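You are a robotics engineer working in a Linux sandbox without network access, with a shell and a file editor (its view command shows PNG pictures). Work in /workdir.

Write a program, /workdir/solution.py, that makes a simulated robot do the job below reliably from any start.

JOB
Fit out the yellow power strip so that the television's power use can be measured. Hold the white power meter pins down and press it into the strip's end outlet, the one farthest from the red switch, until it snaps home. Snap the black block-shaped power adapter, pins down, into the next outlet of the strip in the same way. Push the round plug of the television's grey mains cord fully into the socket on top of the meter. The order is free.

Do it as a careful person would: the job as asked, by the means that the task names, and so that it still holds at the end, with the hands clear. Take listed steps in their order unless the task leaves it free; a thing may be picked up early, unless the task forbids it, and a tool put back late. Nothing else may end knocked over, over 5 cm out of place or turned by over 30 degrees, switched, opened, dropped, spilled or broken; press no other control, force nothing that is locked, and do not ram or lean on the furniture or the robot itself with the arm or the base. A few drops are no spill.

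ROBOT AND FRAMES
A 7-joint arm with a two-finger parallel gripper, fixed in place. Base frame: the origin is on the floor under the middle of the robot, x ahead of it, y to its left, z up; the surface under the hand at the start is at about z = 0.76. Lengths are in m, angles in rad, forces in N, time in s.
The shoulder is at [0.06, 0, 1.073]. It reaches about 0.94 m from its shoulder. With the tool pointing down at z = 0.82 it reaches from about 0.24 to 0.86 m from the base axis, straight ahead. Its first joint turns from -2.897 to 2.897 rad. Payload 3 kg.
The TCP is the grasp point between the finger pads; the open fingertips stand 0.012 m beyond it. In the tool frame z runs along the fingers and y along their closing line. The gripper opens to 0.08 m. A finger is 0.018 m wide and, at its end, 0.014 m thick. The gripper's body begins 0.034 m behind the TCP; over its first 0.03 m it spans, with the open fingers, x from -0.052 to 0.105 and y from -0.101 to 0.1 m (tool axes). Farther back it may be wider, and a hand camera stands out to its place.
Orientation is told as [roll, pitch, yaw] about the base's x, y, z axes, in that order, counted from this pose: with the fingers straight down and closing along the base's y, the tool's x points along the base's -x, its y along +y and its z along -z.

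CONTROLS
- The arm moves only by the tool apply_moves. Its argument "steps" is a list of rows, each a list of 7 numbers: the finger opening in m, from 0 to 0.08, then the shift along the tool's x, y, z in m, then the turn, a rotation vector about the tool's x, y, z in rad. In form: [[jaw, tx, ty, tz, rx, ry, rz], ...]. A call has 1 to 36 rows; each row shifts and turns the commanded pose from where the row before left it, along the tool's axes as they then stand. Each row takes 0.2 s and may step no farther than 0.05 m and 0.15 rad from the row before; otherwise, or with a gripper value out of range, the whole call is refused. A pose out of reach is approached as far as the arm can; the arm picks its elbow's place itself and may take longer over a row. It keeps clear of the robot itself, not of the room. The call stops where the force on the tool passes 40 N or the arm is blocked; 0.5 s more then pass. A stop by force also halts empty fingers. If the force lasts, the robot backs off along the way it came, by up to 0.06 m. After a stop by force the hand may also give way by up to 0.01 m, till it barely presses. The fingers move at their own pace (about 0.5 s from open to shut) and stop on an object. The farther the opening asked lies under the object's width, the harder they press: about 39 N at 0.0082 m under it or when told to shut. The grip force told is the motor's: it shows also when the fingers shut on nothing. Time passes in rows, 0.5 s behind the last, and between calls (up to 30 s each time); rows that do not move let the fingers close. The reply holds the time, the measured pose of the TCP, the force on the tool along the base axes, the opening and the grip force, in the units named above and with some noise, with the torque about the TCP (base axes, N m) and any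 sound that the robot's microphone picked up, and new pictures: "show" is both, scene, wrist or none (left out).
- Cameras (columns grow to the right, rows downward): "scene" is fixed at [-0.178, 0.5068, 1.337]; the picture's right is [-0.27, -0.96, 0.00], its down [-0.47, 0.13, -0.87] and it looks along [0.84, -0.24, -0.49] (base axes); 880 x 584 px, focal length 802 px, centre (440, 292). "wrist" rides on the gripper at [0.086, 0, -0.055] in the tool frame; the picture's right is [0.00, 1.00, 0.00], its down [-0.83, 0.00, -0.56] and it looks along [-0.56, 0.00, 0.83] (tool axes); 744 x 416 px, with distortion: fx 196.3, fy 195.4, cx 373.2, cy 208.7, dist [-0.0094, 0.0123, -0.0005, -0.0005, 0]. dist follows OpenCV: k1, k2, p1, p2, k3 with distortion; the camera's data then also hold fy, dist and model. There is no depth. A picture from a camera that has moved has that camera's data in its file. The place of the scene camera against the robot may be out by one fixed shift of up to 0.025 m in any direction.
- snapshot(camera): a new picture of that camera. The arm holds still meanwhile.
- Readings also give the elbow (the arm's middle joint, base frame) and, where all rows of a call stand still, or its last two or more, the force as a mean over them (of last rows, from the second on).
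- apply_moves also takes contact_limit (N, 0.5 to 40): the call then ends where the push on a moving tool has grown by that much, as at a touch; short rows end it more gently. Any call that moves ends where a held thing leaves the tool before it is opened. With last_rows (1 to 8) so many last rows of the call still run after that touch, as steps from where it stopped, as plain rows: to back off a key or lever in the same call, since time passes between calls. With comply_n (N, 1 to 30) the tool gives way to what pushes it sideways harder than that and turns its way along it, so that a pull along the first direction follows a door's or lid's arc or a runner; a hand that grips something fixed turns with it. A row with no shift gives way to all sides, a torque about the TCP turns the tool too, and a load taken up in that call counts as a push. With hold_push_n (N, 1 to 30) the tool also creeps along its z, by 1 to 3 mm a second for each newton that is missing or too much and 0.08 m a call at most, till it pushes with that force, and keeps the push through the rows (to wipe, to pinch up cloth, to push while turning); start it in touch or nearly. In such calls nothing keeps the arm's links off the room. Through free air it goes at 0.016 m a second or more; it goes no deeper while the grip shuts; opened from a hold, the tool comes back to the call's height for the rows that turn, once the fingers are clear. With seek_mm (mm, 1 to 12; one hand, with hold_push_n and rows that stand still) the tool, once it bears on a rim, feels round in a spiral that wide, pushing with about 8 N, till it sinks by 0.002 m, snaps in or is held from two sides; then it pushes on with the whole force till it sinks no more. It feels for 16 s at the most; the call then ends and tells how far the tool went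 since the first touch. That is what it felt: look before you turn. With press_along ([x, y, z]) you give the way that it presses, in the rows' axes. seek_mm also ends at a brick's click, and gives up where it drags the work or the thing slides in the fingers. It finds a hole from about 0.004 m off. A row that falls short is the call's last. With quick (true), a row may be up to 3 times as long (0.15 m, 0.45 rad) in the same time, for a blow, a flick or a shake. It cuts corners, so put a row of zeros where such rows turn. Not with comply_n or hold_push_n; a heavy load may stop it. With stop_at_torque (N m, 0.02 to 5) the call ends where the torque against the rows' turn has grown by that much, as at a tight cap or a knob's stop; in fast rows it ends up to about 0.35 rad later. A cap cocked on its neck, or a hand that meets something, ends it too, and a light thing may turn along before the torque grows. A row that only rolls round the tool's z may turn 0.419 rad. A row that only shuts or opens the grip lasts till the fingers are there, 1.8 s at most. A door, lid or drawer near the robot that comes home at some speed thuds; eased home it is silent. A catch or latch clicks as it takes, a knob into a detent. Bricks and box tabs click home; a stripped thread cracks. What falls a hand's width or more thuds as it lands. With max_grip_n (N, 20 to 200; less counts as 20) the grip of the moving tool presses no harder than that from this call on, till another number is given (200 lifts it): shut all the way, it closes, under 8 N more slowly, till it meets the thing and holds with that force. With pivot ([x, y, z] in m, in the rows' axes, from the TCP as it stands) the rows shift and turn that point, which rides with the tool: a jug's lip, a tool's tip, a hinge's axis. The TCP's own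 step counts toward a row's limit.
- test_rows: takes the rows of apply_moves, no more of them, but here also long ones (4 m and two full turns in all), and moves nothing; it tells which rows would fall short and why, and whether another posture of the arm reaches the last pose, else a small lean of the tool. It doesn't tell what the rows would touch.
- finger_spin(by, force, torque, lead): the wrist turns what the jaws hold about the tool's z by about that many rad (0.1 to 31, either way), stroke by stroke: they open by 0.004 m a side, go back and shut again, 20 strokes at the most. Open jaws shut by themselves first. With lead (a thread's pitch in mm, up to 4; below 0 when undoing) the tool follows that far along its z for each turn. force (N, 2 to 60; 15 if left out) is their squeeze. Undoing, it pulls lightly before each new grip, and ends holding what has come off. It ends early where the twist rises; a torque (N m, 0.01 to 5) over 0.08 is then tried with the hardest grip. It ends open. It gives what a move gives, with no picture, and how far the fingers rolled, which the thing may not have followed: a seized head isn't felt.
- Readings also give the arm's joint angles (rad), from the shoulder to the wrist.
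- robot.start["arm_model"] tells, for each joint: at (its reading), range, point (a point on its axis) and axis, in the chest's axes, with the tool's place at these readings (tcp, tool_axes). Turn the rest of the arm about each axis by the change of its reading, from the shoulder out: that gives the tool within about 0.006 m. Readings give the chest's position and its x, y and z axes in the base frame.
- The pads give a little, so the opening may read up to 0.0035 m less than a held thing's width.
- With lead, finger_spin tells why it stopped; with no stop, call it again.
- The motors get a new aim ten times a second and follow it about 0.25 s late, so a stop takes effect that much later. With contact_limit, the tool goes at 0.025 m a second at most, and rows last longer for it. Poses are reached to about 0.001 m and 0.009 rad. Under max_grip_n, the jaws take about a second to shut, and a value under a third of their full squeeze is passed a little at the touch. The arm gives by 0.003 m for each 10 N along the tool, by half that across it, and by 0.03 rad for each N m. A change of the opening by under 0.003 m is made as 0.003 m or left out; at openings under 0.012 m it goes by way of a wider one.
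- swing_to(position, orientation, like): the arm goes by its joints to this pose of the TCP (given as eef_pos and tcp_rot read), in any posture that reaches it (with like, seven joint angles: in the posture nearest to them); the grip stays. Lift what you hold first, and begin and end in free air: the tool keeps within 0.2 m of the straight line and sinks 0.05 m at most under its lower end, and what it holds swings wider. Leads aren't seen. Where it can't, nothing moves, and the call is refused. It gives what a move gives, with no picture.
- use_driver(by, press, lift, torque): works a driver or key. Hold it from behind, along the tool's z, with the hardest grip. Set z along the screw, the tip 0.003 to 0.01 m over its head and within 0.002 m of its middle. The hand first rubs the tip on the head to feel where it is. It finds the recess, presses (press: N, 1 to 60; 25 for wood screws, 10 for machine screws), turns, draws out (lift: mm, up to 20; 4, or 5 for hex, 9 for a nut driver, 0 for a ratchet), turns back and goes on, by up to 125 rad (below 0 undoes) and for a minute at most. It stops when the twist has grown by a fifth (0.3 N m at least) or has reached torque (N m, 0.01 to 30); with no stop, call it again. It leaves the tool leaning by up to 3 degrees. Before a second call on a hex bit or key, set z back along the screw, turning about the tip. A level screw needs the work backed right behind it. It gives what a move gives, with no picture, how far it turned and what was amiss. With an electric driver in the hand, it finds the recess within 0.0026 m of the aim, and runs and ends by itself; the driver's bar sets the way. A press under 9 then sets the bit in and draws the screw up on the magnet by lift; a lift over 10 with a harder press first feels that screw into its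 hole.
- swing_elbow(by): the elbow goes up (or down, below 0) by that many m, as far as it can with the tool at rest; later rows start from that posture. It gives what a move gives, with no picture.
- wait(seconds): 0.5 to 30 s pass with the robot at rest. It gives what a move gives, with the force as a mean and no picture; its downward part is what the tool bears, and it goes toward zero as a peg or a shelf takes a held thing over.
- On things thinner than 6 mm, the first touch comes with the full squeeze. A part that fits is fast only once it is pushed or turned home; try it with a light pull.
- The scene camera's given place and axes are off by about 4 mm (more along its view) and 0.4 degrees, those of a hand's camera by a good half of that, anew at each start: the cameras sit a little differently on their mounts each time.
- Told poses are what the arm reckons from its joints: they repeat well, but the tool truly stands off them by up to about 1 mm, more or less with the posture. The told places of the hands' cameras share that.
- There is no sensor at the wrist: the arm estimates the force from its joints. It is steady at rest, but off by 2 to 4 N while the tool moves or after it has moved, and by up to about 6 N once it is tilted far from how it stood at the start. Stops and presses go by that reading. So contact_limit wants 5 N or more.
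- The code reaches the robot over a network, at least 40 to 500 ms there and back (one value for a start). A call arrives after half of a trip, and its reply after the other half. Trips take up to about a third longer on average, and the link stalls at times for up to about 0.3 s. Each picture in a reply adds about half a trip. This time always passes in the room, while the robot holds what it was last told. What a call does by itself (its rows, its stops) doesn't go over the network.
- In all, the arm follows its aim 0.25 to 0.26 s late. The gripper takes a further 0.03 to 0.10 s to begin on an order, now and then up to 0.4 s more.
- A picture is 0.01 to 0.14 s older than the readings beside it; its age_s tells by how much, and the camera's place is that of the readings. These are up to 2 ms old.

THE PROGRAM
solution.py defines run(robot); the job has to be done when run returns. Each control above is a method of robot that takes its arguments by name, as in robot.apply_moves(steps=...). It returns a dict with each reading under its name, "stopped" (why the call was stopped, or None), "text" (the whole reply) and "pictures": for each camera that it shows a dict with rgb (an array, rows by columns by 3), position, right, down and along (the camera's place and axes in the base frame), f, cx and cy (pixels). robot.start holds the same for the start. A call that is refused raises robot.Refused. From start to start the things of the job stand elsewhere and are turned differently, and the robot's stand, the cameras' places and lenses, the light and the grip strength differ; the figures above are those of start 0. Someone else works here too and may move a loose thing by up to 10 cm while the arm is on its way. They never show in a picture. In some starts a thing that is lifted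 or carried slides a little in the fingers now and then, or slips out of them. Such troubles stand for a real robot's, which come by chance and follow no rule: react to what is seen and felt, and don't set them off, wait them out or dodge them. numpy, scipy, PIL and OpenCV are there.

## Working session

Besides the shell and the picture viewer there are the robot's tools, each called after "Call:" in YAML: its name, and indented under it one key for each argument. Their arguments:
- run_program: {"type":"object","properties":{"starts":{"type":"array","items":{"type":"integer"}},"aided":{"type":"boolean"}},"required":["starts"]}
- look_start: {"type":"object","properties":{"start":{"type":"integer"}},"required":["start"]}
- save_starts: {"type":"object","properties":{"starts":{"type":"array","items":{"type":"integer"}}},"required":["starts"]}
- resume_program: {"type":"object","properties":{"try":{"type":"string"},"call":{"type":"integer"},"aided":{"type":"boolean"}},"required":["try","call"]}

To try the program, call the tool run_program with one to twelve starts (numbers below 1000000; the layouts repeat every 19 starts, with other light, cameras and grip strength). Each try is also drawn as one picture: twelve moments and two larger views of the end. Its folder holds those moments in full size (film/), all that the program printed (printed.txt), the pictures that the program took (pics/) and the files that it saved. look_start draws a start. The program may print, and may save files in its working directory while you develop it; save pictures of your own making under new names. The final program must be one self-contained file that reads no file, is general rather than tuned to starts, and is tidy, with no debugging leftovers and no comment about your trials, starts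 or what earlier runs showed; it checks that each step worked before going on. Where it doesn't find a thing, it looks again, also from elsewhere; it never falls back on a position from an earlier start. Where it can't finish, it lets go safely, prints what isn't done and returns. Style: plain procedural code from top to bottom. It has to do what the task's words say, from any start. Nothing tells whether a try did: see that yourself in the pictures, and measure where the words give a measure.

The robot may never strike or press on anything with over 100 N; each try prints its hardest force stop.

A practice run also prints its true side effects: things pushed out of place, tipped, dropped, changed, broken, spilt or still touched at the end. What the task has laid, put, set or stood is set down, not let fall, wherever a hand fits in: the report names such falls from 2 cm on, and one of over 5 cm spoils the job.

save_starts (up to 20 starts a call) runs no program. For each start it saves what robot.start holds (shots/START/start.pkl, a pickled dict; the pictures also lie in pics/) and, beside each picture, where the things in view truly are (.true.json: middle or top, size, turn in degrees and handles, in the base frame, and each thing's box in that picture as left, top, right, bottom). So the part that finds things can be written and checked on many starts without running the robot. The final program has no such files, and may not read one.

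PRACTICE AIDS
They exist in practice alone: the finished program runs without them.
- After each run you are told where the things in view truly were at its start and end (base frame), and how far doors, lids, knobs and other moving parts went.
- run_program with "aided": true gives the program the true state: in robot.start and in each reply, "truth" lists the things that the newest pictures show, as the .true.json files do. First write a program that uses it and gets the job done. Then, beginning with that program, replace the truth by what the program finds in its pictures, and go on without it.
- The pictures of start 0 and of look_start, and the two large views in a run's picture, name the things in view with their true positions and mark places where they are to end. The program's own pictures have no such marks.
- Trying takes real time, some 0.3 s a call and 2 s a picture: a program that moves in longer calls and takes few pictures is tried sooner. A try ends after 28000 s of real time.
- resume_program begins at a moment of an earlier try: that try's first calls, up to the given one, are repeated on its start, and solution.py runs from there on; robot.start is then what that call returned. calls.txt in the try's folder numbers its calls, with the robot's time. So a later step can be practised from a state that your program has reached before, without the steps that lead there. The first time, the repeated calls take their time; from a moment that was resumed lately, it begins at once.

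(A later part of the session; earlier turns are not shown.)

```bash
cd /workdir; cat src/a_head.py src/b_geom.py src/b_things.py src/c_arm.py
```

```text
"""Plug the adapter and the power meter into the strip, and the television into the meter.

Poses are 4x4 matrices, lengths are in metres and angles in degrees unless a name says otherwise.
The frame of each of the three things lies in its face, amid its pins, with the pins along -z;
a socket's frame lies in its plate. A thing is home when its frame meets its socket's.
"""
from collections import deque
from itertools import islice
from types import SimpleNamespace

import cv2
import numpy as np
from numpy.linalg import inv, norm
from scipy.ndimage import maximum_filter1d
from scipy.optimize import least_squares
from scipy.spatial.transform import Rotation

# ---------------------------------------------------------------- geometry

def frame(position=(0, 0, 0), axes=np.eye(3)):
    pose = np.eye(4)
    pose[:3, :3], pose[:3, 3] = axes, position
    return pose


def shift(x=0.0, y=0.0, z=0.0):
    return frame((x, y, z))


def turn(axis, degrees):
    return frame(axes=Rotation.from_euler(axis, degrees, degrees=True).as_matrix())


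def nudge(step):
    """The pose of a shift followed by a rotation vector."""
    return frame(step[:3], cv2.Rodrigues(np.asarray(step[3:], float))[0])


def step_between(a, b):
    """The shift and rotation vector, in the axes of a, that lead from a to b."""
    change = inv(a) @ b
    return np.r_[change[:3, 3], Rotation.from_matrix(change[:3, :3]).as_rotvec()]


def gap(a, b):
    """The distance and the angle between two poses."""
    step = step_between(a, b)
    return norm(step[:3]), np.degrees(norm(step[3:]))


def place(pose, points):
    return np.asarray(points) @ pose[:3, :3].T + pose[:3, 3]


def heading(vector):
    return np.degrees(np.arctan2(vector[1], vector[0]))


def tilt_of(pose):
    """The angle between a pose's z axis and the vertical."""
    return np.degrees(np.arccos(np.clip(pose[2, 2], -1, 1)))


def wrap(degrees):
    return (degrees + 180) % 360 - 180


def block(low, high, radius=0.0):
    """Points whose hull is a box with rounded edges."""
    low, high = np.array(low) + radius, np.array(high) - radius
    octant = np.array([(i, j, 3 - i - j) for i in range(4) for j in range(4 - i)], float)
    octant *= radius / norm(octant, axis=1, keepdims=True)
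    signs = [np.array([x, y, z]) for x in (-1, 1) for y in (-1, 1) for z in (-1, 1)]
    return np.unique(np.vstack([np.where(s > 0, high, low) + s * octant for s in signs]), axis=0)


def lattice(low, high, grain=0.01):
    """Points that fill a box."""
    ticks = [np.linspace(a, b, int((b - a) / grain) + 2) for a, b in zip(low, high)]
    return np.stack(np.meshgrid(*ticks), -1).reshape(-1, 3)


def lathe(profile):
    """Points of a body turned about z, from (radius, height) pairs."""
    angles = np.radians(np.arange(0, 360, 12))
    return np.array([(r * np.cos(a), r * np.sin(a), z) for r, z in profile for a in angles])


# ---------------------------------------------------------------- shapes

PINS = np.array([(-0.007, 0.0054, 0), (0.007, 0.0054, 0), (0, -0.0086, 0)])
PIN_LENGTH = 0.016
BLADES = [block(pin - (0.0009, 0.003, 0.0155), pin + (0.0009, 0.003, 0)) for pin in PINS]
PLATE_HEIGHT = 0.035
CEILING = 0.13  # no loose thing on the table is taller
END_OUTLET, NEXT_OUTLET, LAST_OUTLET = np.eye(4), shift(x=-0.1282), shift(x=-0.2514)
METER_SOCKET = shift(0.0018, -0.0003, 0.044)
SOCKETS = [END_OUTLET, NEXT_OUTLET, LAST_OUTLET, END_OUTLET @ METER_SOCKET]
NECK = (0, 0, 0.042)
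CORD_STUB = block((-0.0205, 0.032, 0.037), (-0.0165, 0.041, 0.041))

# seat: where it belongs, in the strip's frame; parts: convex pieces of the shape;
# channel and sign: the colour step at its edge (0: either way);
# mark, girth, anchor: the patch by which it is spotted, the patch's radius and where that lies;
# rests: the attitudes in which it may lie, each tried at every yaw_step.
STRIP = SimpleNamespace(
    name="power strip", channel="yellow", sign=1,
    parts=[block((-0.325, -0.031, -0.035), (0.035, 0.031, -0.001), 0.006)], feet=[],
    mark=lambda view: view.red > 0.15, girth=(0.006, 0.02), anchor=(-0.301, 0, 0),
    rests=[np.eye(4)], yaw_step=10)
ADAPTER = SimpleNamespace(
    name="adapter", seat=NEXT_OUTLET, channel="bright", sign=-1,
    parts=[block((-0.0233, -0.0341, 0.0007), (0.0233, 0.0289, 0.0453), 0.0035)], feet=BLADES,
    mark=lambda view: (view.bright < 0.45) | (view.bright < 0.75) & (view.pale > 0.35 * view.bright),
    girth=(0.014, 0.042), anchor=(0, -0.002, 0.023),
    rests=[np.eye(4), turn("x", 90), turn("y", 90), turn("x", 35), turn("y", 35)], yaw_step=36)
METER = SimpleNamespace(
    name="power meter", seat=END_OUTLET, channel="pale", sign=1,
    parts=[block((-0.0968, -0.03, 0.004), (0.0287, 0.03, 0.0428), 0.0042)], feet=BLADES,
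    mark=lambda view: view.pale > 0.6, girth=(0.014, 0.045), anchor=(-0.034, 0, 0.023),
    rests=[turn("y", -14), turn("x", 90), turn("x", 180), turn("x", 35), turn("y", 90)], yaw_step=36)
PLUG = SimpleNamespace(
    name="television plug", seat=END_OUTLET @ METER_SOCKET, channel="pale", sign=0,
    parts=[lathe([(0.0178, 0), (0.0183, 0.003), (0.0179, 0.008), (0.0165, 0.013), (0.0137, 0.018), (0.0095, 0.023)]),
           lathe([(0.0095, 0.023), (0.0067, 0.03)]), lathe([(0.0067, 0.03), (0.0056, 0.05)])], feet=BLADES,
    mark=lambda view: view.pale > 0.28, girth=(0.012, 0.026), anchor=(0, 0, 0.01),
    rests=[turn("y", 10), turn("y", 45), turn("y", 80)], yaw_step=45)

# The hand, in the tool's frame; the finger is drawn with its pad at y = 0.
FINGER = [block((-0.009, 0, -0.01), (0.009, 0.014, 0.012)),
          np.vstack([block((-0.009, 0.008, 0), (0.009, 0.015, 0.001)),
                     block((-0.012, 0.008, -0.036), (0.012, 0.03, -0.035))])]
BODY = np.vstack([lattice((-0.02, -0.1, -0.05), (0.02, 0.1, -0.034), 0.012),
                  lattice((-0.032, -0.1, -0.09), (0.032, 0.1, -0.05), 0.015),
                  lattice((-0.052, -0.03, -0.09), (-0.03, 0.03, -0.038)),
                  place(shift(0.086, 0, -0.055) @ turn("y", -34), lattice((-0.02, -0.02, -0.038), (0.02, 0.02, 0.002)))])
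PALM_EDGE = (0.02, 0, -0.036)


# ---------------------------------------------------------------- the arm

state = SimpleNamespace()
OPEN, SHUT = 0.08, 0.0
DOWN = turn("y", 180)
CAMERA = np.array([0.086, 0.0, -0.055])


class Trouble(Exception):
    """A step did not work; the words say why."""


def tool_at(position, yaw, lean=0.0):
    """A tool pose with level jaws; a lean above zero lowers the camera's side."""
    return frame(position) @ turn("z", yaw) @ turn("y", -lean) @ DOWN


def tool_of(reply):
    return frame(reply["eef_pos"], Rotation.from_euler("xyz", reply["tcp_rot"]).as_matrix()) @ DOWN


def hand():
    return tool_of(state.reply)


def lean_and_yaw(tool):
    """A tool's attitude as a yaw, followed by a rotation vector about a level axis."""
    axis = np.cross([0, 0, -1], tool[:3, 2])
    lean = axis / np.sinc(np.arccos(np.clip(-tool[2, 2], -1, 1)) / np.pi)
    return lean, heading((nudge(np.r_[0, 0, 0, -lean]) @ tool @ DOWN)[:3, 0])


def arm_pose(joints):
    """The tool's pose and Jacobian at these joint angles."""
    model, pose, axes, points = state.model, frame(state.chest), [], []
    for angle, at, axis, point in zip(joints, model["at"], model["axis"], model["point"]):
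        axes.append(pose[:3, :3] @ axis)
        points.append(place(pose, point))
        swing = cv2.Rodrigues(np.array(axis) * (angle - at))[0]
        pose = pose @ frame(point - swing @ point, swing)
    pose = pose @ frame(model["tcp"], np.transpose(model["tool_axes"]))
    return pose, np.vstack([np.cross(axes, pose[:3, 3] - points).T, np.transpose(axes)])


def posture(goal, margin=0.06):
    """Joint angles that reach this tool pose with the elbow up, or None."""
    low, high = np.transpose(state.model["range"]) + [[margin], [-margin]]
    azimuth = heading(goal[:3, 3] - state.model["point"][0])
    middle = np.degrees(low[6] + high[6]) / 2
    roll = middle + wrap(azimuth - lean_and_yaw(goal)[1] - middle)
    joints = np.clip([np.radians(azimuth), 0.5, 0, 1.6, 0, 1.0, np.radians(roll)], low, high)
    weight = np.array([1, 1, 1, 0.3, 0.3, 0.3])
    freedom = np.array([1, 1, 0.1, 1, 1, 1, 1])
    for _ in range(25):
        pose, jacobian = arm_pose(joints)
        error = weight * np.r_[goal[:3, 3] - pose[:3, 3], cv2.Rodrigues(goal[:3, :3] @ pose[:3, :3].T)[0].ravel()]
        if norm(error) < 5e-4:
            return joints
        jacobian = jacobian * weight[:, None] * freedom
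        change = freedom * (jacobian.T @ np.linalg.solve(jacobian @ jacobian.T + 4e-4 * np.eye(6), error))
        joints = np.clip(joints + change * min(1, 0.5 / abs(change).max()), low, high)
    return None


def way_between(start, goal, stride=0.045, twist=0.13):
    """Evenly spaced tool poses from near the hand to the goal, turning the way that the wrist allows."""
    (lean0, yaw0), (lean1, yaw1) = lean_and_yaw(start), lean_and_yaw(goal)
    spin, now = wrap(yaw1 - yaw0), state.reply["joint angles"]
    then = posture(goal, margin=0) if abs(spin) > 20 else None
    if then is not None:
        roll = np.degrees(then[6] - now[6] + then[4] * np.cos(then[5]) - now[4] * np.cos(now[5]))
        allowed = heading(goal[:3, 3]) - heading(start[:3, 3]) - roll
        spin = allowed + wrap(spin - allowed)
    line = goal[:3, 3] - start[:3, 3]
    count = int(max(norm(line) / stride, np.hypot(np.radians(spin), norm(lean1 - lean0)) / twist)) + 1
    return [nudge(np.r_[start[:3, 3] + line * t, lean0 + (lean1 - lean0) * t]) @ turn("z", yaw0 + spin * t) @ DOWN
            for t in np.linspace(0, 1, count + 1)]


def send(steps, **options):
    """Run steps of the tool with the present jaw setting; tell whether all of them ran."""
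    for first in range(0, len(steps), 36):
        rows = [[state.jaw, *map(float, step)] for step in steps[first:first + 36]]
        state.reply = state.robot.apply_moves(steps=rows, **options)
        state.sounds += str(state.reply.get("heard", ""))
        if state.reply["stopped"]:
            return False
    return True


def rest(rows, **options):
    return send(np.zeros((rows, 6)), **options)


def set_jaw(opening):
    state.jaw = opening
    rest(4)


def move(goal, stride=0.045, twist=0.13, within=0.004, **options):
    """Go straight to a tool pose; tell whether the hand got there."""
    for _ in range(3):
        way = way_between(hand(), goal, stride, twist)
        if not send([step_between(a, b) for a, b in zip(way, way[1:])], **options):
            return False
        distance, angle = gap(hand(), goal)
        if distance < within and angle < 1.0:
            return True
    return distance < 2 * within + 0.002 and angle < 3.0


def raised(pose, height):
    """The pose, lifted to this height above the table if it is lower."""
    return shift(z=max(0, state.table + height - pose[2, 3])) @ pose


def drawn_in(tool):
    """The tool pose, drawn toward the robot until it is in reach."""
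    inward = -np.r_[tool[:2, 3] / norm(tool[:2, 3]), 0]
    for back in np.arange(0, 0.3, 0.02):
        if posture(frame(back * inward) @ tool) is not None:
            return frame(back * inward) @ tool
    raise Trouble("a place is out of reach")


def travel(goal):
    """Take the empty hand to a tool pose, well above the things on the table."""
    over = drawn_in(raised(goal, state.headroom))
    if hand()[2, 3] < state.table + state.headroom - 0.01:
        move(drawn_in(raised(hand(), state.headroom)), within=0.01)
    orientation = Rotation.from_matrix((over @ DOWN)[:3, :3]).as_euler("xyz")
    try:
        state.reply = state.robot.swing_to(position=over[:3, 3].tolist(), orientation=orientation.tolist(),
                                           like=posture(over).tolist())
    except state.robot.Refused:
        move(over)
    if gap(hand(), goal)[0] > 0.004 and not move(goal):
        raise Trouble("the hand was stopped on its way")


def begin(robot):
    state.robot, state.reply, state.jaw, state.sounds = robot, robot.start, OPEN, ""
    state.model, state.chest = robot.start["arm_model"], robot.start["chest position"]
    state.table, state.headroom, state.mount = 0.76, 0.2, np.eye(4)
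    state.places, state.views, state.load, state.calibrated = {}, deque(maxlen=12), None, False
    state.home, state.blocked = [], []
```

```bash
cd /workdir; cat src/d_see.py src/e_find.py
```

```text
# ---------------------------------------------------------------- seeing

def project(view, points):
    """Pixel positions of points given in the base frame."""
    seen = place(inv(view.told @ state.mount), points)
    return seen[..., :2] / np.maximum(seen[..., 2:], 0.005) * view.lens.diagonal()[:2] + view.lens[:2, 2]


def sample(image, pixels):
    pixels = np.atleast_3d(pixels).astype(np.float32)
    return cv2.remap(image, pixels, None, cv2.INTER_LINEAR)


def cover(view, parts):
    """A mask of the pixels that these convex parts, given in the base frame, cover."""
    mask = np.zeros(view.rgb.shape[:2], np.uint8)
    for part in parts:
        hull = cv2.convexHull(np.round(np.clip(project(view, part), -3e3, 3e3) * 16).astype(np.int32))
        cv2.fillConvexPoly(mask, hull, 1, shift=4)
    return mask


def view_of(reply):
    """The hand camera's picture, with colour channels that are scaled to the table's colour.

    clear marks what the hand does not hide; room tells how far down from the ceiling each line of sight is free.
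    """
    picture = reply["pictures"]["wrist"]
    axes = Rotation.from_matrix(np.transpose([picture[key] for key in ("right", "down", "along")])).as_matrix()
    lens = np.array([[picture["f"], 0, picture["cx"]], [0, picture["fy"], picture["cy"]], [0, 0, 1]])
    raw = picture["rgb"].astype(np.float32)
    source, _ = cv2.initUndistortRectifyMap(lens, np.array(picture["dist"]), None, lens, raw.shape[1::-1], cv2.CV_32FC2)
    view = SimpleNamespace(rgb=cv2.remap(raw, source, None, cv2.INTER_CUBIC), lens=lens,
                           told=frame(picture["position"], axes), tool=tool_of(reply))
    red, green, blue = cv2.split(cv2.GaussianBlur(view.rgb, (0, 0), 0.7))
    teal = (green > 1.4 * red) & (blue > 1.3 * red) & (green > 30)
    table = np.median(view.rgb[teal], axis=0) if teal.any() else np.array([35.0, 110.0, 100.0])
    view.bright = np.maximum(green, red) / table[1]
    view.pale = np.maximum(np.minimum(red, blue) - green * table[0] / table[1], 0) / (table[1] - table[0])
    view.yellow = np.maximum(np.minimum(red, green) - blue, 0) / table[1]
    view.red = np.maximum(red - 1.5 * np.maximum(green, blue), 0) / table[1]
    fingers = [(part + [0, reply["opening"] / 2, 0]) * [1, side, 1] for part in FINGER for side in (-1, 1)]
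    hidden = cover(view, [place(view.tool, part) for part in fingers])
    hidden[int(project(view, place(view.tool, PALM_EDGE))[1]):] = 1
    view.clear = cv2.erode(sample(np.ones_like(hidden), source) * (1 - hidden), np.ones((5, 5)), borderValue=0)
    bare = (view.pale < 0.3 * view.bright) & (blue > 0.6 * green) & (view.bright > 0.4)
    view.room = view.clear * np.float32(np.where(bare, CEILING, (view.yellow > 0.35) * (CEILING - PLATE_HEIGHT)))
    return view


def look(tool=None):
    if tool is not None:
        travel(tool)
    rest(1, show="wrist")
    view = view_of(state.reply)
    if tool is not None:
        state.views.append(view)
    return view


def grid(plane, half, grain):
    """Points that cover a square in the xy plane of a pose."""
    ticks = np.arange(-round(half / grain), round(half / grain) + 1) * grain
    x, y = np.meshgrid(ticks, ticks)
    return place(plane, np.dstack([x, y, 0 * x]))


def find_slots(view, guess, reach=0.012, turns=(0,)):
    """The pixel positions of a socket's three slots, sought near the guess; None if they are not seen."""
    grain = 0.00025
    x, y = grid(np.eye(4), 0.016, grain).transpose(2, 0, 1)[:2]
    pattern = sum((abs(x - u) < 0.0015) & (abs(y - v) < 0.0039) for u, v, _ in PINS)
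    pattern = cv2.GaussianBlur(1 - pattern.astype(np.float32), (0, 0), 2.5)
    found = []
    for angle in turns:
        plane = guess @ turn("z", angle)
        image = sample(view.bright, project(view, grid(plane, 0.016 + reach, grain)))
        _, score, _, (column, row) = cv2.minMaxLoc(cv2.matchTemplate(image, pattern, cv2.TM_CCOEFF_NORMED))
        found.append((score, plane @ shift(column * grain - reach, row * grain - reach),
                      image[row:row + len(x), column:column + len(x)]))
    score, plane, patch = max(found, key=lambda entry: entry[0])
    if score < 0.7:
        return None
    slots = PINS.copy()
    for slot in slots:
        for _ in range(3):
            window = (abs(x - slot[0]) < 0.0035) & (abs(y - slot[1]) < 0.006)
            plate, hole = np.percentile(patch[window], 80), patch[window].min()
            dark = window * np.clip((plate - patch) / (plate - hole + 1e-6) - 0.15, 1e-6, 0.5)
            slot[:2] = (dark * x).sum() / dark.sum(), (dark * y).sum() / dark.sum()
    pixels = project(view, place(plane, slots))
    return pixels if sample(view.clear, pixels[None]).all() else None


def outline(view, pose, parts):
    """Points on a shape's visible silhouette, in the shape's frame, and its outward normals there."""
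    hulls, points, normals, owner = [], [], [], []
    for index, part in enumerate(parts):
        pixels = project(view, place(pose, part))
        ring = cv2.convexHull(pixels.astype(np.float32), returnPoints=False).ravel()
        hulls.append(pixels[ring].astype(np.float32))
        ring = np.r_[ring, ring[0]]
        sides = np.diff(pixels[ring], axis=0)
        run = np.r_[0, np.cumsum(norm(sides, axis=1))]
        stops = np.linspace(0, run[-1], int(min(run[-1] / 2 + 1, 120)), endpoint=False)
        along = sides[np.searchsorted(run[1:-1], stops, side="right")]
        points.append(np.transpose([np.interp(stops, run, column) for column in part[ring].T]))
        normals.append(along[:, ::-1] * [1, -1] / (norm(along, axis=1, keepdims=True) + 1e-9))
        owner += [index] * len(stops)
    points, normals = np.vstack(points), np.vstack(normals)
    pixels = project(view, place(pose, points))
    keep = sample(view.clear, pixels[None])[0] > 0
    for index, hull in enumerate(hulls if len(hulls) > 1 else []):
        keep &= [other == index or cv2.pointPolygonTest(hull, tuple(pixel), False) < 0
                 for other, pixel in zip(owner, pixels + normals)]
    return points[keep], normals[keep]


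def find_edges(view, thing, pixels, normals, reach):
    """How far along each normal the thing's edge lies, in pixels, and how plain it is (0 to 1)."""
    ticks = np.arange(-reach - 3, reach + 3.1, 0.5)
    line = pixels[:, None] + ticks[:, None] * normals[:, None]
    profile = sample(getattr(view, thing.channel), line)
    inside, outside = profile[:, :-10], profile[:, 10:]
    sign = thing.sign or np.where(profile[:, -1:] > 1.3 * profile[:, :1] + 0.2, -1, 1)
    slope = sign * (profile[:, 3:-7] - profile[:, 7:-3])
    contrast = sign * (inside - outside) / (np.maximum(inside, outside) + 0.1)
    before, here, after, ticks = slope[:, :-2], slope[:, 1:-1], slope[:, 2:], ticks[6:-6]
    plain = np.clip(contrast[:, 1:-1] * 3 - 0.5, 0, 1) * (here >= before) * (here > after)
    plain *= sample(view.clear, line[:, 6:-6])
    steep = np.maximum(here, 0) / (slope.max(axis=1, keepdims=True) + 1e-6)
    best = np.arange(len(pixels)), np.argmax(plain * (1 + steep) * (1 - 0.5 * (ticks / reach) ** 2), axis=1)
    bend = np.minimum(before[best] - 2 * here[best] + after[best], -1e-6)
    return ticks[best[1]] + np.clip(0.25 * (before[best] - after[best]) / bend, -0.5, 0.5), plain[best]


def fit(views, thing, pose, reaches=(10, 8, 6, 5, 4, 3, 2, 2), doubts=lambda pose: []):
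    """Fit a thing's silhouette to the views; give its pose and the share of the outline that agrees.

    doubts(pose) lists how far a pose strays from what else is known of it, in standard deviations.
    """
    share = 0.0
    for reach in reaches:
        edges = []
        for view in views:
            points, normals = outline(view, pose, thing.parts)
            if len(points):
                pixels = project(view, place(pose, points))
                offset, plain = find_edges(view, thing, pixels, normals, reach)
                edges.append((view, points, normals, (pixels * normals).sum(axis=1) + offset, plain))
        if sum(len(edge[1]) for edge in edges) < 12:
            return pose, 0.0

        def misses(pose):
            return np.concatenate([(project(view, place(pose, points)) * normals).sum(axis=1) - target
                                   for view, points, normals, target, _ in edges] + [doubts(pose)])

        plain, miss = np.concatenate([edge[4] for edge in edges]), misses(pose)
        scale = np.array([0.001] * 3 + [0.02] * 3)
        slopes = np.transpose([(misses(pose @ nudge(step)) - miss) * 10 for step in np.diag(scale / 10)])
        step, weight = np.zeros(6), np.ones(len(miss))
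        for _ in range(4):
            left = (miss + slopes @ step)[:len(plain)]
            weight[:len(plain)] = plain / (1 + (left / (0.3 * reach)) ** 2)
            step = -np.linalg.solve(slopes.T * weight @ slopes + 0.1 * np.eye(6), slopes.T * weight @ miss)
        pose, share = pose @ nudge(step * scale), np.mean((plain > 0.3) & (abs(left) < 1.2))
    return pose, share


def close_up(view, centre, radius, size=72):
    """An enlarged part of a view."""
    pixel = project(view, centre)
    zoom = size / 2 / norm(project(view, centre + radius * view.told[:3, 0]) - pixel)
    warp = np.array([[zoom, 0, size / 2 - zoom * pixel[0]], [0, zoom, size / 2 - zoom * pixel[1]], [0, 0, 1]])
    return SimpleNamespace(told=view.told, lens=warp @ view.lens, zoom=zoom,
                           rgb=cv2.warpAffine(view.rgb, warp[:2], (size, size)),
                           clear=cv2.warpAffine(view.clear, warp[:2], (size, size)))


def pin_evidence(view, thing, pose, twists=(0,)):
    """For each twist of a thing about its z axis, how well its pins explain the picture there.

    The pins mirror their surroundings, so each face may have any colour.
    """
    view = close_up(view, place(pose, (0, 0, -PIN_LENGTH / 2)), 0.022)
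    camera = place(inv(pose), (view.told @ state.mount)[:3, 3])
    body = cover(view, [place(pose, part) for part in thing.parts])
    window = cover(view, [place(pose, lathe([(0.015, 0), (0.015, -0.015)]))]) & view.clear
    rim = cv2.morphologyEx(body, cv2.MORPH_GRADIENT, np.ones((7, 7)))
    window = (window & (1 - rim) & (1 - body if camera[2] > 0 else 1)) > 0
    if window.sum() < 200:
        return np.zeros(len(twists))
    rows, columns = np.array(np.nonzero(window)) / len(window) - 0.5
    backdrop = [rows ** i * columns ** j for i in range(5) for j in range(5 - i)] + [body[window]]
    colours = np.log(np.maximum(view.rgb[window], 0) + 20)

    def unexplained(terms):
        terms = np.array(terms, float)
        return np.sum((colours - terms.T @ np.linalg.solve(terms @ terms.T + 1e-6 * np.eye(len(terms)), terms @ colours)) ** 2)

    evidence = []
    for twist in twists:
        eye, faces, nearer = place(turn("z", -twist), camera), [], np.zeros_like(body)
        for index in np.argsort(norm(PINS - eye, axis=1)):
            for axis in range(3):
                side = np.sign(eye[axis] - BLADES[index][:, axis].mean()) * BLADES[index][:, axis]
                face = cover(view, [place(pose @ turn("z", twist), BLADES[index][side == side.max()])]) & (1 - nearer)
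                faces.append(cv2.GaussianBlur(face.astype(np.float32), (0, 0), 0.8 * view.zoom)[window])
                nearer |= face
        evidence.append(np.log(unexplained(backdrop) / unexplained(backdrop + faces)))
    return np.array(evidence)


# ---------------------------------------------------------------- finding

def lowest(thing, pose):
    """The height of the thing's lowest point above the table."""
    return place(pose, np.vstack(thing.parts + thing.feet))[:, 2].min() - state.table


def resting(thing, spot, attitude, floor=0.0):
    """The pose of a thing that rests at this spot, on the table or on something as high as the floor."""
    pose = frame(spot) @ attitude @ inv(frame(thing.anchor))
    return shift(z=floor - lowest(thing, pose)) @ pose


def best_fit(views, thing, spot, floor=0.0):
    """Fit the thing at a spot, starting from every way in which it may lie; give its pose and share."""
    def doubts(pose):
        return [(lowest(thing, pose) - floor) / (0.001 if len(views) == 1 else 0.008)]

    guesses = [fit(views, thing, resting(thing, spot, turn("z", yaw) @ attitude, floor), (12, 8, 5), doubts)
               for attitude in thing.rests for yaw in range(0, 360, thing.yaw_step)]
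    guesses.sort(key=lambda guess: -guess[1])
    return max((fit(views, thing, pose @ shift(x=slide), doubts=doubts) for pose, _ in guesses[:4]
                for slide in (0, -0.012, 0.012, -0.025, 0.025)), key=lambda guess: guess[1])


def spots(views, thing, middle, half):
    """Places level with the middle where the views show a patch of the thing's colour and size; nearest first."""
    grain = 0.002
    points = grid(frame(middle), half, grain)
    seen = sum(sample(view.clear, project(view, points)) for view in views)
    marked = sum(sample(thing.mark(view) * view.clear, project(view, points)) for view in views)
    patches = cv2.morphologyEx(np.uint8((marked == seen) & (seen > 0)), cv2.MORPH_CLOSE, np.ones((3, 3)))
    girth = cv2.GaussianBlur(cv2.distanceTransform(patches, cv2.DIST_L2, 5), (0, 0), 1) * grain
    peaks = (girth == cv2.dilate(girth, np.ones((21, 21)))) & (girth > thing.girth[0]) & (girth < thing.girth[1])
    found = []
    for row, column in np.argwhere(peaks):
        spot, ring = points[row, column], int(2.2 * girth[row, column] / grain)
        around = patches[max(row - ring, 0):row + ring + 1, max(column - ring, 0):column + ring + 1]
        if 0.3 < norm(spot[:2]) < 0.95 and around.mean() < 0.65:
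            found.append(spot)
    return sorted(found, key=lambda spot: norm(spot - middle))


def sightings(view, thing):
    """Poses that the thing may have in an overview, the likeliest first."""
    found = [best_fit([view], thing, spot) for spot in spots([view], thing, [*view.told[:2, 3], state.table + 0.03], 0.5)]
    return [pose for pose, share in sorted(found, key=lambda entry: -entry[1]) if share > 0.45]


def viewpoint(spot, yaw, lean=0.0, height=0.11):
    """A tool pose over a spot, with a yaw that is counted from the arm's own direction."""
    return drawn_in(tool_at(spot + [0, 0, height], heading(spot) + yaw, lean))


def calibrate(strip):
    """Find the strip, the table's height and how the camera sits, from the outlets' slots."""
    seen = []
    for along, yaw, lean in ((-0.06, 100, 0), (-0.02, 10, 20), (-0.06, -80, 0), (-0.12, 170, -20), (-0.12, 30, -15)):
        view = look(viewpoint(place(strip, (along, 0, 0)), yaw, lean, 0.10))
        for outlet in (END_OUTLET, NEXT_OUTLET):
            pixels = find_slots(view, strip @ outlet, 0.016)
            if pixels is not None:
                seen.append((view, place(outlet, PINS), pixels))
        if not seen:
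            return None

    def placed(values):
        return strip @ nudge([*values[6:9], 0, 0, values[9]])

    def misses(values):
        state.mount = nudge(values[:6])
        return np.concatenate([(project(view, place(placed(values), slots)) - pixels).ravel()
                               for view, slots, pixels in seen] + [values[:6] / 0.02])

    values = least_squares(misses, np.zeros(10), x_scale=0.01, loss="soft_l1", f_scale=0.3).x
    if misses(values).std() > 0.45 or len({id(view) for view, _, _ in seen}) < 4:
        state.mount = np.eye(4)
        return None
    state.table, state.calibrated = placed(values)[2, 3] - PLATE_HEIGHT, True
    return placed(values)


def measure_sockets(views, guess, sockets, reach=0.012, turns=(0, -8, 8)):
    """Correct the place and yaw of a thing by the slots of its sockets; None if none is seen."""
    seen = [(view, place(socket, PINS), find_slots(view, guess @ socket, reach, turns))
            for view in views for socket in sockets]
    seen = [entry for entry in seen if entry[2] is not None]
    if not seen:
        return None

    def placed(values):
        return guess @ nudge([values[0], values[1], 0, 0, 0, values[2]])

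    answer = least_squares(lambda values: np.concatenate(
        [(project(view, place(placed(values), slots)) - pixels).ravel() for view, slots, pixels in seen]),
        np.zeros(3), x_scale=0.01)
    return placed(answer.x) if answer.fun.std() < 1.5 else None


def like_poses(thing, pose):
    """The poses in which a box-shaped thing has nearly the same silhouette."""
    quarter = 90 if thing is ADAPTER else 180
    middle = frame(thing.anchor)
    return [pose @ middle @ turn("z", end) @ turn("y", side) @ inv(middle)
            for end in (0, 180) for side in range(0, 360, quarter)]


def stub_darkness(views, pose):
    """How much darker than its surroundings the place of the adapter's cord stub is."""
    darkness = []
    for view in views:
        free = view.clear & (1 - cv2.dilate(cover(view, [place(pose, ADAPTER.parts[0])]), np.ones((3, 3))))
        stub = cover(view, [place(pose, CORD_STUB)])
        around = cv2.dilate(stub, np.ones((11, 11))) & (1 - cv2.dilate(stub, np.ones((5, 5)))) & free
        if (stub & free).sum() > 8 and around.any():
            darkness.append(1 - view.bright[stub & free > 0].mean() / np.median(view.bright[around > 0]))
    return np.mean(darkness) if darkness else 0.0


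def right_way_round(views, thing, pose):
    """Tell by pins, slots and cord which of the like poses the adapter or the meter has; None if none fits."""
    def signs(pose):
        pins = [pin_evidence(view, thing, pose)[0] for view in views]
        worth = sum(evidence - 0.4 for evidence in pins if evidence)
        if thing is ADAPTER:
            return worth + 2 * stub_darkness(views, pose)
        facing = [view for view in views if (inv(pose @ METER_SOCKET) @ view.told)[2, 3] > 0.03]
        return worth + sum(find_slots(view, pose @ METER_SOCKET, 0.004) is not None for view in facing)

    print("signs", np.round(sorted(map(signs, like_poses(thing, pose)))[::-1][:3], 2))
    pose = max(like_poses(thing, pose), key=signs)
    return fit(views, thing, pose, (4, 3, 2))[0] if signs(pose) > 0.25 else None


def inspect_strip(pose):
    """Look at the strip from close by; give its exact pose, or None if it is not there."""
    pose = shift(*pose[:2, 3], state.table + PLATE_HEIGHT) @ turn("z", heading(pose[:3, 0]))
    if not state.calibrated:
        return calibrate(pose)
    view = look(viewpoint(place(pose, (-0.1, 0, 0)), 20, height=0.16))
    return measure_sockets([view], pose, SOCKETS, 0.016)


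def look_round(spot):
    return [look(viewpoint(spot, yaw, height=0.125)) for yaw in (160, 40, -80)]


def make_out(views, thing, guess):
    """The pose and share of the thing that the views show near a guess, on the table or on top of the others."""
    best, spot = fit(views, thing, guess), place(guess, thing.anchor)
    for floor in (0, PLATE_HEIGHT, PLATE_HEIGHT + METER_SOCKET[2, 3]):
        middle = np.r_[spot[:2], state.table + floor + 0.025]
        for near in spots(views, thing, middle, 0.16)[:2] or [middle]:
            best = max(best, best_fit(views, thing, near, floor), key=lambda guess: guess[1])
            if best[1] > 0.75:
                return best
    return best


def inspect(thing, pose):
    """Look round the place of a pose from close by; give the thing's exact pose, or None if it is not there."""
    if thing is STRIP:
        return inspect_strip(pose)
    for _ in range(2):
        spot = place(pose, thing.anchor)
        views = look_round(spot)
        pose, share = make_out(views, thing, pose)
        print("inspect", thing.name, round(share, 2), np.round(place(pose, thing.anchor), 3), round(tilt_of(pose)), round(lowest(thing, pose), 3))
        if share < 0.45 or norm(place(pose, thing.anchor)[:2] - spot[:2]) < 0.04:
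            break
    if share < 0.6:
        return None
    return pose if thing is PLUG else right_way_round(views, thing, pose)


def guesses_for(thing):
    """Where the thing was last known to be, and then what one overview after another shows."""
    if thing.name in state.places:
        yield state.places[thing.name]
    near = state.places.get(thing.name, state.places.get(STRIP.name, hand()))[:3, 3]
    for swing, radius in ((0, 0.52), (-20, 0.45), (15, 0.66), (-45, 0.6), (45, 0.45)):
        azimuth = heading(near) + swing
        overview = look(tool_at(place(turn("z", azimuth), (radius, 0, state.table + 0.32)), azimuth + 180, -25))
        yield from sightings(overview, thing)[:2]


def note(thing, pose):
    """Keep a thing's pose in mind; what is plugged into the strip goes with the strip."""
    state.places[thing.name] = pose
    for seated in state.home:
        state.places[seated.name] = state.places[STRIP.name] @ seated.seat


def find(thing):
    for guess in guesses_for(thing):
        pose = inspect(thing, guess)
        if pose is not None:
            note(thing, pose)
            for known in (thing, *state.home):
                parts = [place(state.places[known.name], part) for part in known.parts]
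                room = state.table + CEILING - np.vstack(parts)[:, 2].max()
                for view in state.views:
                    view.room = np.maximum(view.room, np.float32(room) * (cover(view, parts) & view.clear))
            return pose
    raise Trouble(f"the {thing.name} was not found")
```

```bash
cd /workdir; cat src/f_grasp.py src/f_plug.py
```

```text
# ---------------------------------------------------------------- grasping

def bounds(thing):
    points = np.vstack(thing.parts)
    return points.min(axis=0), points.max(axis=0)


def inside(points, thing, margin):
    """Which points, given in a thing's frame, lie within a margin of the box round it."""
    low, high = bounds(thing)
    return np.all((points > low - margin) & (points < high + margin), axis=-1)


def finger_points(opening):
    """Points that fill the fingers, in the tool's frame."""
    finger = np.array([(x, opening / 2 + y + max(0, -0.4 * z), z) for x in (-0.01, 0, 0.01)
                       for y in (0, 0.007, 0.014) for z in np.linspace(-0.03, 0.012, 7)])
    return np.vstack([finger, finger * [1, -1, 1]])


def collides(points, thing):
    """Whether one of the points lies in the table, the strip or what is plugged in, leaving out the given thing."""
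    return points[:, 2].min() < state.table + 0.004 or any(
        inside(place(inv(state.places[other.name]), points), other, 0.003).any()
        for other in (STRIP, *state.home) if other is not thing)


def crowding(points, thing):
    """How many of the points no view shows to be in free air; infinite if they collide with what is known."""
    if collides(points, thing):
        return np.inf
    if thing is not None:
        points = points[~inside(place(inv(state.places[thing.name]), points), thing, 0.005)]
    for view in state.views:
        if len(points):
            room = sample(view.room, project(view, points)[:, None])[:, 0]
            points = points[points[:, 2] < state.table + CEILING - room]
    return len(points)


def hand_crowding(tool, opening, thing):
    """The crowding of the open hand as it is lowered to this pose."""
    fingers = place(tool, finger_points(opening))
    return crowding(np.vstack([place(tool, BODY), fingers, fingers + [0, 0, 0.02], fingers + [0, 0, 0.04]]), thing)


def can_reach(tool, rise=0.07):
    return posture(tool) is not None and posture(shift(z=rise) @ tool) is not None


def grip(tool, width, cost=0):
    """A way to hold a thing: the tool's pose in the thing's frame, the width between the pads, and a cost."""
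    return SimpleNamespace(tool=tool, width=width, opening=min(width + 0.024, OPEN), cost=cost)


def pressing_grips(thing):
    """The grips in which a thing can be pressed into a socket; the deeper ones hold it more safely."""
    if thing is PLUG:
        return [grip(tool_at(NECK, yaw, lean), 0.0108, 5 * abs(lean))
                for yaw in range(0, 360, 10) for lean in (0, -10, 10, -20, 20, -30, 30, -45, 45)]
    if thing is ADAPTER:
        middle, sides = (0, -0.002), ((90, 0.048, 0), (-90, 0.048, 30), (0, 0.064, 60), (180, 0.064, 60))
    else:
        middle, sides = (-0.004, 0), ((180, 0.06, 0), (0, 0.06, 100))
    return [grip(tool_at((*middle, height), yaw, lean), width, cost + extra) for yaw, width, cost in sides
            for height, lean, extra in ((0.019, 0, 0), (0.028, 0, 40), (0.028, -18, 80), (0.028, 18, 80))]


def turning_grips(thing):
    """Grips from all round the adapter or the meter that keep off its pins and keys."""
    low, high = bounds(thing)
    middle, inner, grips = (low + high) / 2, (high - low) / 2 - 0.014, []
    for axis, width in ((0, 0.048), (1, 0.064)) if thing is ADAPTER else ((1, 0.06), (2, 0.039)):
        for angle in np.radians(np.arange(0, 360, 11.25)):
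            back = np.roll([0, np.cos(angle), np.sin(angle)], axis)
            point = middle + np.clip(0.08 * back, -inner, inner)
            for x in (low[0] + 0.009, -0.02) if axis == 2 else point[:1]:
                for across in (np.eye(3)[axis], -np.eye(3)[axis]):
                    tool = frame((x, *point[1:]), np.transpose([np.cross(back, across), across, -back]))
                    if not inside(place(tool, BODY), thing, 0.003).any():
                        grips.append(grip(tool, width))
    return grips


def grip_cost(thing, pose, way):
    """How awkward it is to hold the thing in this way where it has this pose."""
    tool = pose @ way.tool
    lean = tilt_of(tool @ DOWN)
    crowd = hand_crowding(tool, way.opening, thing) if lean < 60 else np.inf
    if crowd > 70:
        return np.inf
    tried = sum(gap(tool, other)[0] < 0.015 and gap(tool, other)[1] < 15 for other in state.blocked)
    return way.cost + 5 * crowd + lean ** 2 / 40 + 200 * abs(tool[2, 1]) + 500 * tried


def usable_grips(thing, pose, grips):
    """Those of the grips, with their costs, that the hand can take where the thing lies; the best first."""
    costs = [grip_cost(thing, pose, way) for way in grips]
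    for index in np.argsort(costs):
        if np.isfinite(costs[index]) and can_reach(pose @ grips[index].tool):
            yield grips[index], costs[index]


def wrist_turn(start, goal):
    """How far the wrist has to turn between two tool poses."""
    first, last = (wrap(lean_and_yaw(tool)[1] - heading(tool[:3, 3]) - 45) for tool in (start, goal))
    return abs(last - first)


def check_unmoved(thing, pose):
    def doubts(other):
        return step_between(pose, other)[2:] / [0.001, 0.03, 0.03, 0.05]

    seen, share = fit([look()], thing, pose, (8, 6, 4, 3, 2), doubts)
    print("unmoved", round(share, 2), np.round(step_between(pose, seen) * 1000))
    if share < 0.4 or norm(place(seen, thing.anchor) - place(pose, thing.anchor)) > 0.006:
        raise Trouble(f"the {thing.name} is no longer where it was")


def take(thing, pose, way):
    """Grasp a thing where it lies."""
    tool = pose @ way.tool
    print("take", thing.name, "yaw", np.round(lean_and_yaw(tool)[1]), "lean", round(tilt_of(tool @ DOWN)), "theta", round(tilt_of(way.tool @ DOWN)), "crowd", hand_crowding(tool, way.opening, thing))
    state.jaw = way.opening
    travel(shift(z=0.07) @ tool)
    check_unmoved(thing, pose)
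    if not move(tool, within=0.0012, contact_limit=10):
        state.blocked.append(tool)
        raise Trouble(f"the hand met something on its way to the {thing.name}")
    check_unmoved(thing, pose)
    set_jaw(SHUT)
    state.load = SimpleNamespace(thing=thing, held=inv(way.tool), way=way, taken=pose)
    check_held()


def check_held():
    load = state.load
    if abs(state.reply["opening"] - load.way.width) > 0.0035:
        note(load.thing, hand() @ load.held)
        raise Trouble(f"the {load.thing.name} is not between the fingers")


def carry(pose, **options):
    """Move the hand so that the thing in it goes straight to this pose."""
    arrived = move(pose @ inv(state.load.held), **{"stride": 0.012, "twist": 0.07, **options})
    check_held()
    if not arrived:
        raise Trouble(f"the {state.load.thing.name} could not be carried on")


def transport(pose):
    """Carry the held thing to a pose, a finger's width over whatever is in the way, so that it cannot fall far."""
    load, tool = state.load, pose @ inv(state.load.held)
    shape = np.vstack([lattice(*bounds(load.thing)), *load.thing.feet])
    shape = np.vstack([place(load.held, shape), finger_points(load.way.width)])
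    way, rises = way_between(hand(), tool, 0.012, 0.07), []
    for step in way:
        points, body = (place(shift(z=-0.006) @ step, part) for part in (shape, BODY))
        tries = state.table + 0.005 - points[:, 2].min() + np.arange(0, 0.14, 0.005)
        rises.append(min(tries, key=lambda rise: np.inf if collides(body + [0, 0, rise], load.thing)
                         else crowding(points + [0, 0, rise], load.thing) + 2000 * rise))
    stops = [hand(), *(shift(z=rise) @ step for rise, step in zip(maximum_filter1d(rises, 3), way))]
    print("transport", [int(1000 * lowest(load.thing, stop @ load.held)) for stop in stops])
    steps = []
    for start, goal in zip(stops, stops[1:]):
        count = int(gap(start, goal)[0] / 0.015) + 1
        steps += [step_between(start, goal) / count] * count
    arrived = send(steps)
    check_held()
    if not arrived:
        raise Trouble(f"the {load.thing.name} met something on its way")
    carry(pose)


def measure_held(view):
    """Find how the thing sits in the fingers, which may have changed."""
    load, before = state.load, state.load.held
    grip_point, across = inv(before)[:3, 3], inv(before)[:3, 1]
    play, roll = (0.0003, 0.05) if load.thing is PLUG else (0.001, 0.01)

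    def doubts(pose):
        held = inv(view.tool) @ pose
        return [*(place(held, grip_point)[:2] / [play, 0.0004]), *((held[:3, :3] @ across)[[0, 2]] / roll)]

    pose, share = fit([view], load.thing, view.tool @ before, (12, 8, 6, 4, 3, 2, 2), doubts)
    if share < 0.8:
        starts = [shift(z=slide) @ turn("y", angle) @ before for slide in (0, 0.008, 0.016) for angle in (-25, -10, 0, 10, 25)]
        pose, share = max([(pose, share + 0.05)] + [fit([view], load.thing, view.tool @ start, doubts=doubts)
                                                    for start in starts], key=lambda entry: entry[1])
    print("held", round(share, 2), np.round(step_between(inv(before), inv(pose) @ view.tool) * [1e3, 1e3, 1e3, 57.3, 57.3, 57.3], 1))
    if share < 0.35:
        raise Trouble(f"the {load.thing.name} cannot be made out in the fingers")
    load.held = inv(view.tool) @ pose


def let_go():
    """Open the fingers and lift the hand clear."""
    set_jaw(state.load.way.opening)
    note(state.load.thing, hand() @ state.load.held)
    state.load = None
    move(shift(z=0.08) @ hand(), stride=0.02, within=0.01)


def free_spot(thing, near, room):
    """A place on the bare table, in easy reach and close to the given point, with room round it."""
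    grain = 0.005
    points = grid(shift(near[0], near[1], state.table + 0.01), 0.4, grain)
    free = inside(place(inv(state.places[thing.name]), points), thing, 0.02)
    for view in state.views:
        free |= sample(view.room, project(view, points)) > CEILING - 0.01
    space = cv2.distanceTransform(cv2.medianBlur(free.astype(np.uint8), 3), cv2.DIST_L2, 5) * grain
    cost = (norm(points[..., :2] - near[:2], axis=2) + 6 * np.maximum(room - space, 0)
            + 3 * np.maximum(abs(norm(points[..., :2], axis=2) - 0.6) - 0.1, 0))
    return points.reshape(-1, 3)[cost.argmin()]


def set_down(pose, push=5):
    """Lower the held thing until it bears on what is under this pose."""
    transport(shift(z=0.01) @ pose)
    move(shift(z=-0.012) @ pose @ inv(state.load.held), stride=0.002, contact_limit=push)


def tip_up(pose):
    """Tip the meter, which lies on its side or leans to it, back onto its pins with the fingertips."""
    edge = place(pose, (-0.012, 0.024 * np.sign(pose[2, 1]), 0.043))
    ahead = -np.r_[pose[:2, 2] / norm(pose[:2, 2]), 0]
    height = lowest(METER, pose) + state.table + 0.062
    tips = [np.r_[(edge + along * ahead)[:2], z] for along, z in ((-0.028, edge[2] - 0.005), (0.01, height), (0.065, height))]
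    for yaw in (0, 180):
        stroke = [tool_at(tip + [0, 0, 0.012], heading(ahead) + yaw) for tip in tips]
        if all(can_reach(tool) and hand_crowding(tool, SHUT, METER) < 70 for tool in stroke):
            print("tip up", round(tilt_of(pose)))
            state.jaw = SHUT
            travel(shift(z=0.07) @ stroke[0])
            check_unmoved(METER, pose)
            if not all(move(tool, stride=0.01, contact_limit=8) for tool in stroke):
                raise Trouble("the fingers met something while tipping the meter")
            move(shift(z=0.07) @ hand(), within=0.01)
            return True
    return False


def turn_over(thing, pose, socket):
    """Set a thing that lies awkwardly down again, a step nearer to standing on its pins."""
    spot = free_spot(thing, place(pose, thing.anchor), 0.09)
    outward = np.r_[spot[:2] / norm(spot[:2]), 0]
    if thing is ADAPTER:
        stages = [(0, np.eye(4)), (1, turn("x", 90)), (1, turn("y", 90)), (1, turn("y", -90)), (2, turn("x", 180))]
    else:
        stages = [(0, turn("y", -14)), (1, turn("y", 90)), (2, turn("x", 90)), (2, turn("x", -90)), (2, turn("x", 180))]
    options = []
    for way, cost in usable_grips(thing, pose, turning_grips(thing)):
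        for steps_left, attitude in stages:
            for yaw in range(0, 360, 30):
                goal = resting(thing, spot, turn("z", yaw) @ attitude)
                next_side = goal[:3, 2] if steps_left == 1 else -goal[:3, 0]
                facing = -goal[:3, 0] @ socket[:3, 0] if steps_left == 0 else next_side @ outward
                spin = wrist_turn(pose @ way.tool, goal @ way.tool)
                options.append((cost + grip_cost(thing, goal, way) + 500 * steps_left + 50 * facing + spin / 3, way, goal))
    for cost, way, goal in sorted(options, key=lambda option: option[0]):
        if np.isfinite(cost) and can_reach(goal @ way.tool):
            print("turn over", round(cost), round(tilt_of(pose)), "->", round(tilt_of(goal)), np.round(spot, 3), "lean", round(tilt_of(goal @ way.tool @ DOWN)))
            take(thing, pose, way)
            set_down(goal)
            let_go()
            return
    raise Trouble(f"there is no way to take hold of the {thing.name}")


# ---------------------------------------------------------------- the plug's twist

def side_viewpoints(pose):
    """Low tool poses round the plug, from different sides, from which its pins show."""
    options = []
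    for yaw in range(0, 360, 20):
        for lean, height in ((30, 0.05), (15, 0.038), (0, 0.03), (30, 0.075), (0, 0.06)):
            for back in (0.02, 0.04, 0.06):
                tool = tool_at(shift(*pose[:2, 3], state.table + height)[:3, 3] - back * turn("z", yaw)[:3, 0], yaw, lean)
                camera = place(inv(pose) @ tool, CAMERA)
                shown = min(1 - 1.1 * camera[2] / norm(camera[:2]), 1) * norm(camera[:2]) / norm(camera) ** 2
                if shown > 1.5:
                    options.append((shown - hand_crowding(tool, OPEN, None) / 5, yaw, tool))
    chosen = []
    for worth, yaw, tool in sorted(options, key=lambda option: -option[0]):
        if worth > 0 and len(chosen) < 4 and all(abs(wrap(yaw - other)) > 35 for other, _ in chosen) and can_reach(tool):
            print("side view", round(worth, 1), yaw, round(tilt_of(tool @ DOWN)), hand_crowding(tool, OPEN, None))
            chosen.append((yaw, tool))
    return [tool for _, tool in sorted(chosen, key=lambda entry: entry[0])]


def look_low(tool):
    state.jaw = OPEN
    travel(shift(z=0.07) @ tool)
    if not move(tool, stride=0.025):
        raise Trouble("the hand met something on its way down")
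    view = look()
    move(shift(z=0.07) @ tool, within=0.01)
    return view


def find_twist(pose):
    """The plug's pose, turned about its axis to where its pins are."""
    tops = list(state.views)[-3:]
    sides = [look_low(tool) for tool in side_viewpoints(pose)]
    pose, share = fit(tops + sides, PLUG, pose, (4, 3, 2, 2))
    twists = np.arange(-180, 180, 2)
    evidence = sum((pin_evidence(view, PLUG, pose, twists) for view in tops + sides), np.zeros(len(twists)))
    best = twists[evidence.argmax()]
    print("twist", round(share, 2), round(evidence.max(), 2), round(evidence[abs(wrap(twists - best)) > 20].max(), 2), "yaw", round(heading((pose @ turn("z", best))[:3, 0])))
    if share < 0.4 or evidence.max() < 1.1 * evidence[abs(wrap(twists - best)) > 20].max():
        raise Trouble("the plug's pins cannot be made out")
    return pose @ turn("z", best)


def upright(tool):
    """The tool pose without its lean."""
    return tool_at(tool[:3, 3], lean_and_yaw(tool)[1])


def straighten():
    """Stand the plug on its pins and swing the hand upright over it; the neck turns between the pads."""
    load = state.load
    spot = free_spot(PLUG, place(load.taken, PLUG.anchor), 0.04)
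    for _ in range(3):
        if tilt_of(inv(load.held) @ DOWN) < 7:
            return
        way = grip(inv(load.held), load.way.width)
        stands = [resting(PLUG, spot, turn("z", yaw)) for yaw in range(0, 360, 15)]
        stands = [stand for stand in stands if can_reach(stand @ way.tool) and can_reach(upright(stand @ way.tool))]
        if not stands:
            break
        set_down(min(stands, key=lambda stand: grip_cost(PLUG, stand, way) + wrist_turn(hand(), stand @ way.tool)), 20)
        stand = hand() @ load.held
        print("stand", state.reply["force"], round(tilt_of(stand), 1))
        move(upright(hand()), twist=0.05, within=0.01)
        load.held = inv(hand()) @ stand
        carry(shift(z=0.02) @ stand)
        measure_held(look())
    raise Trouble("the plug cannot be straightened in the fingers")
```

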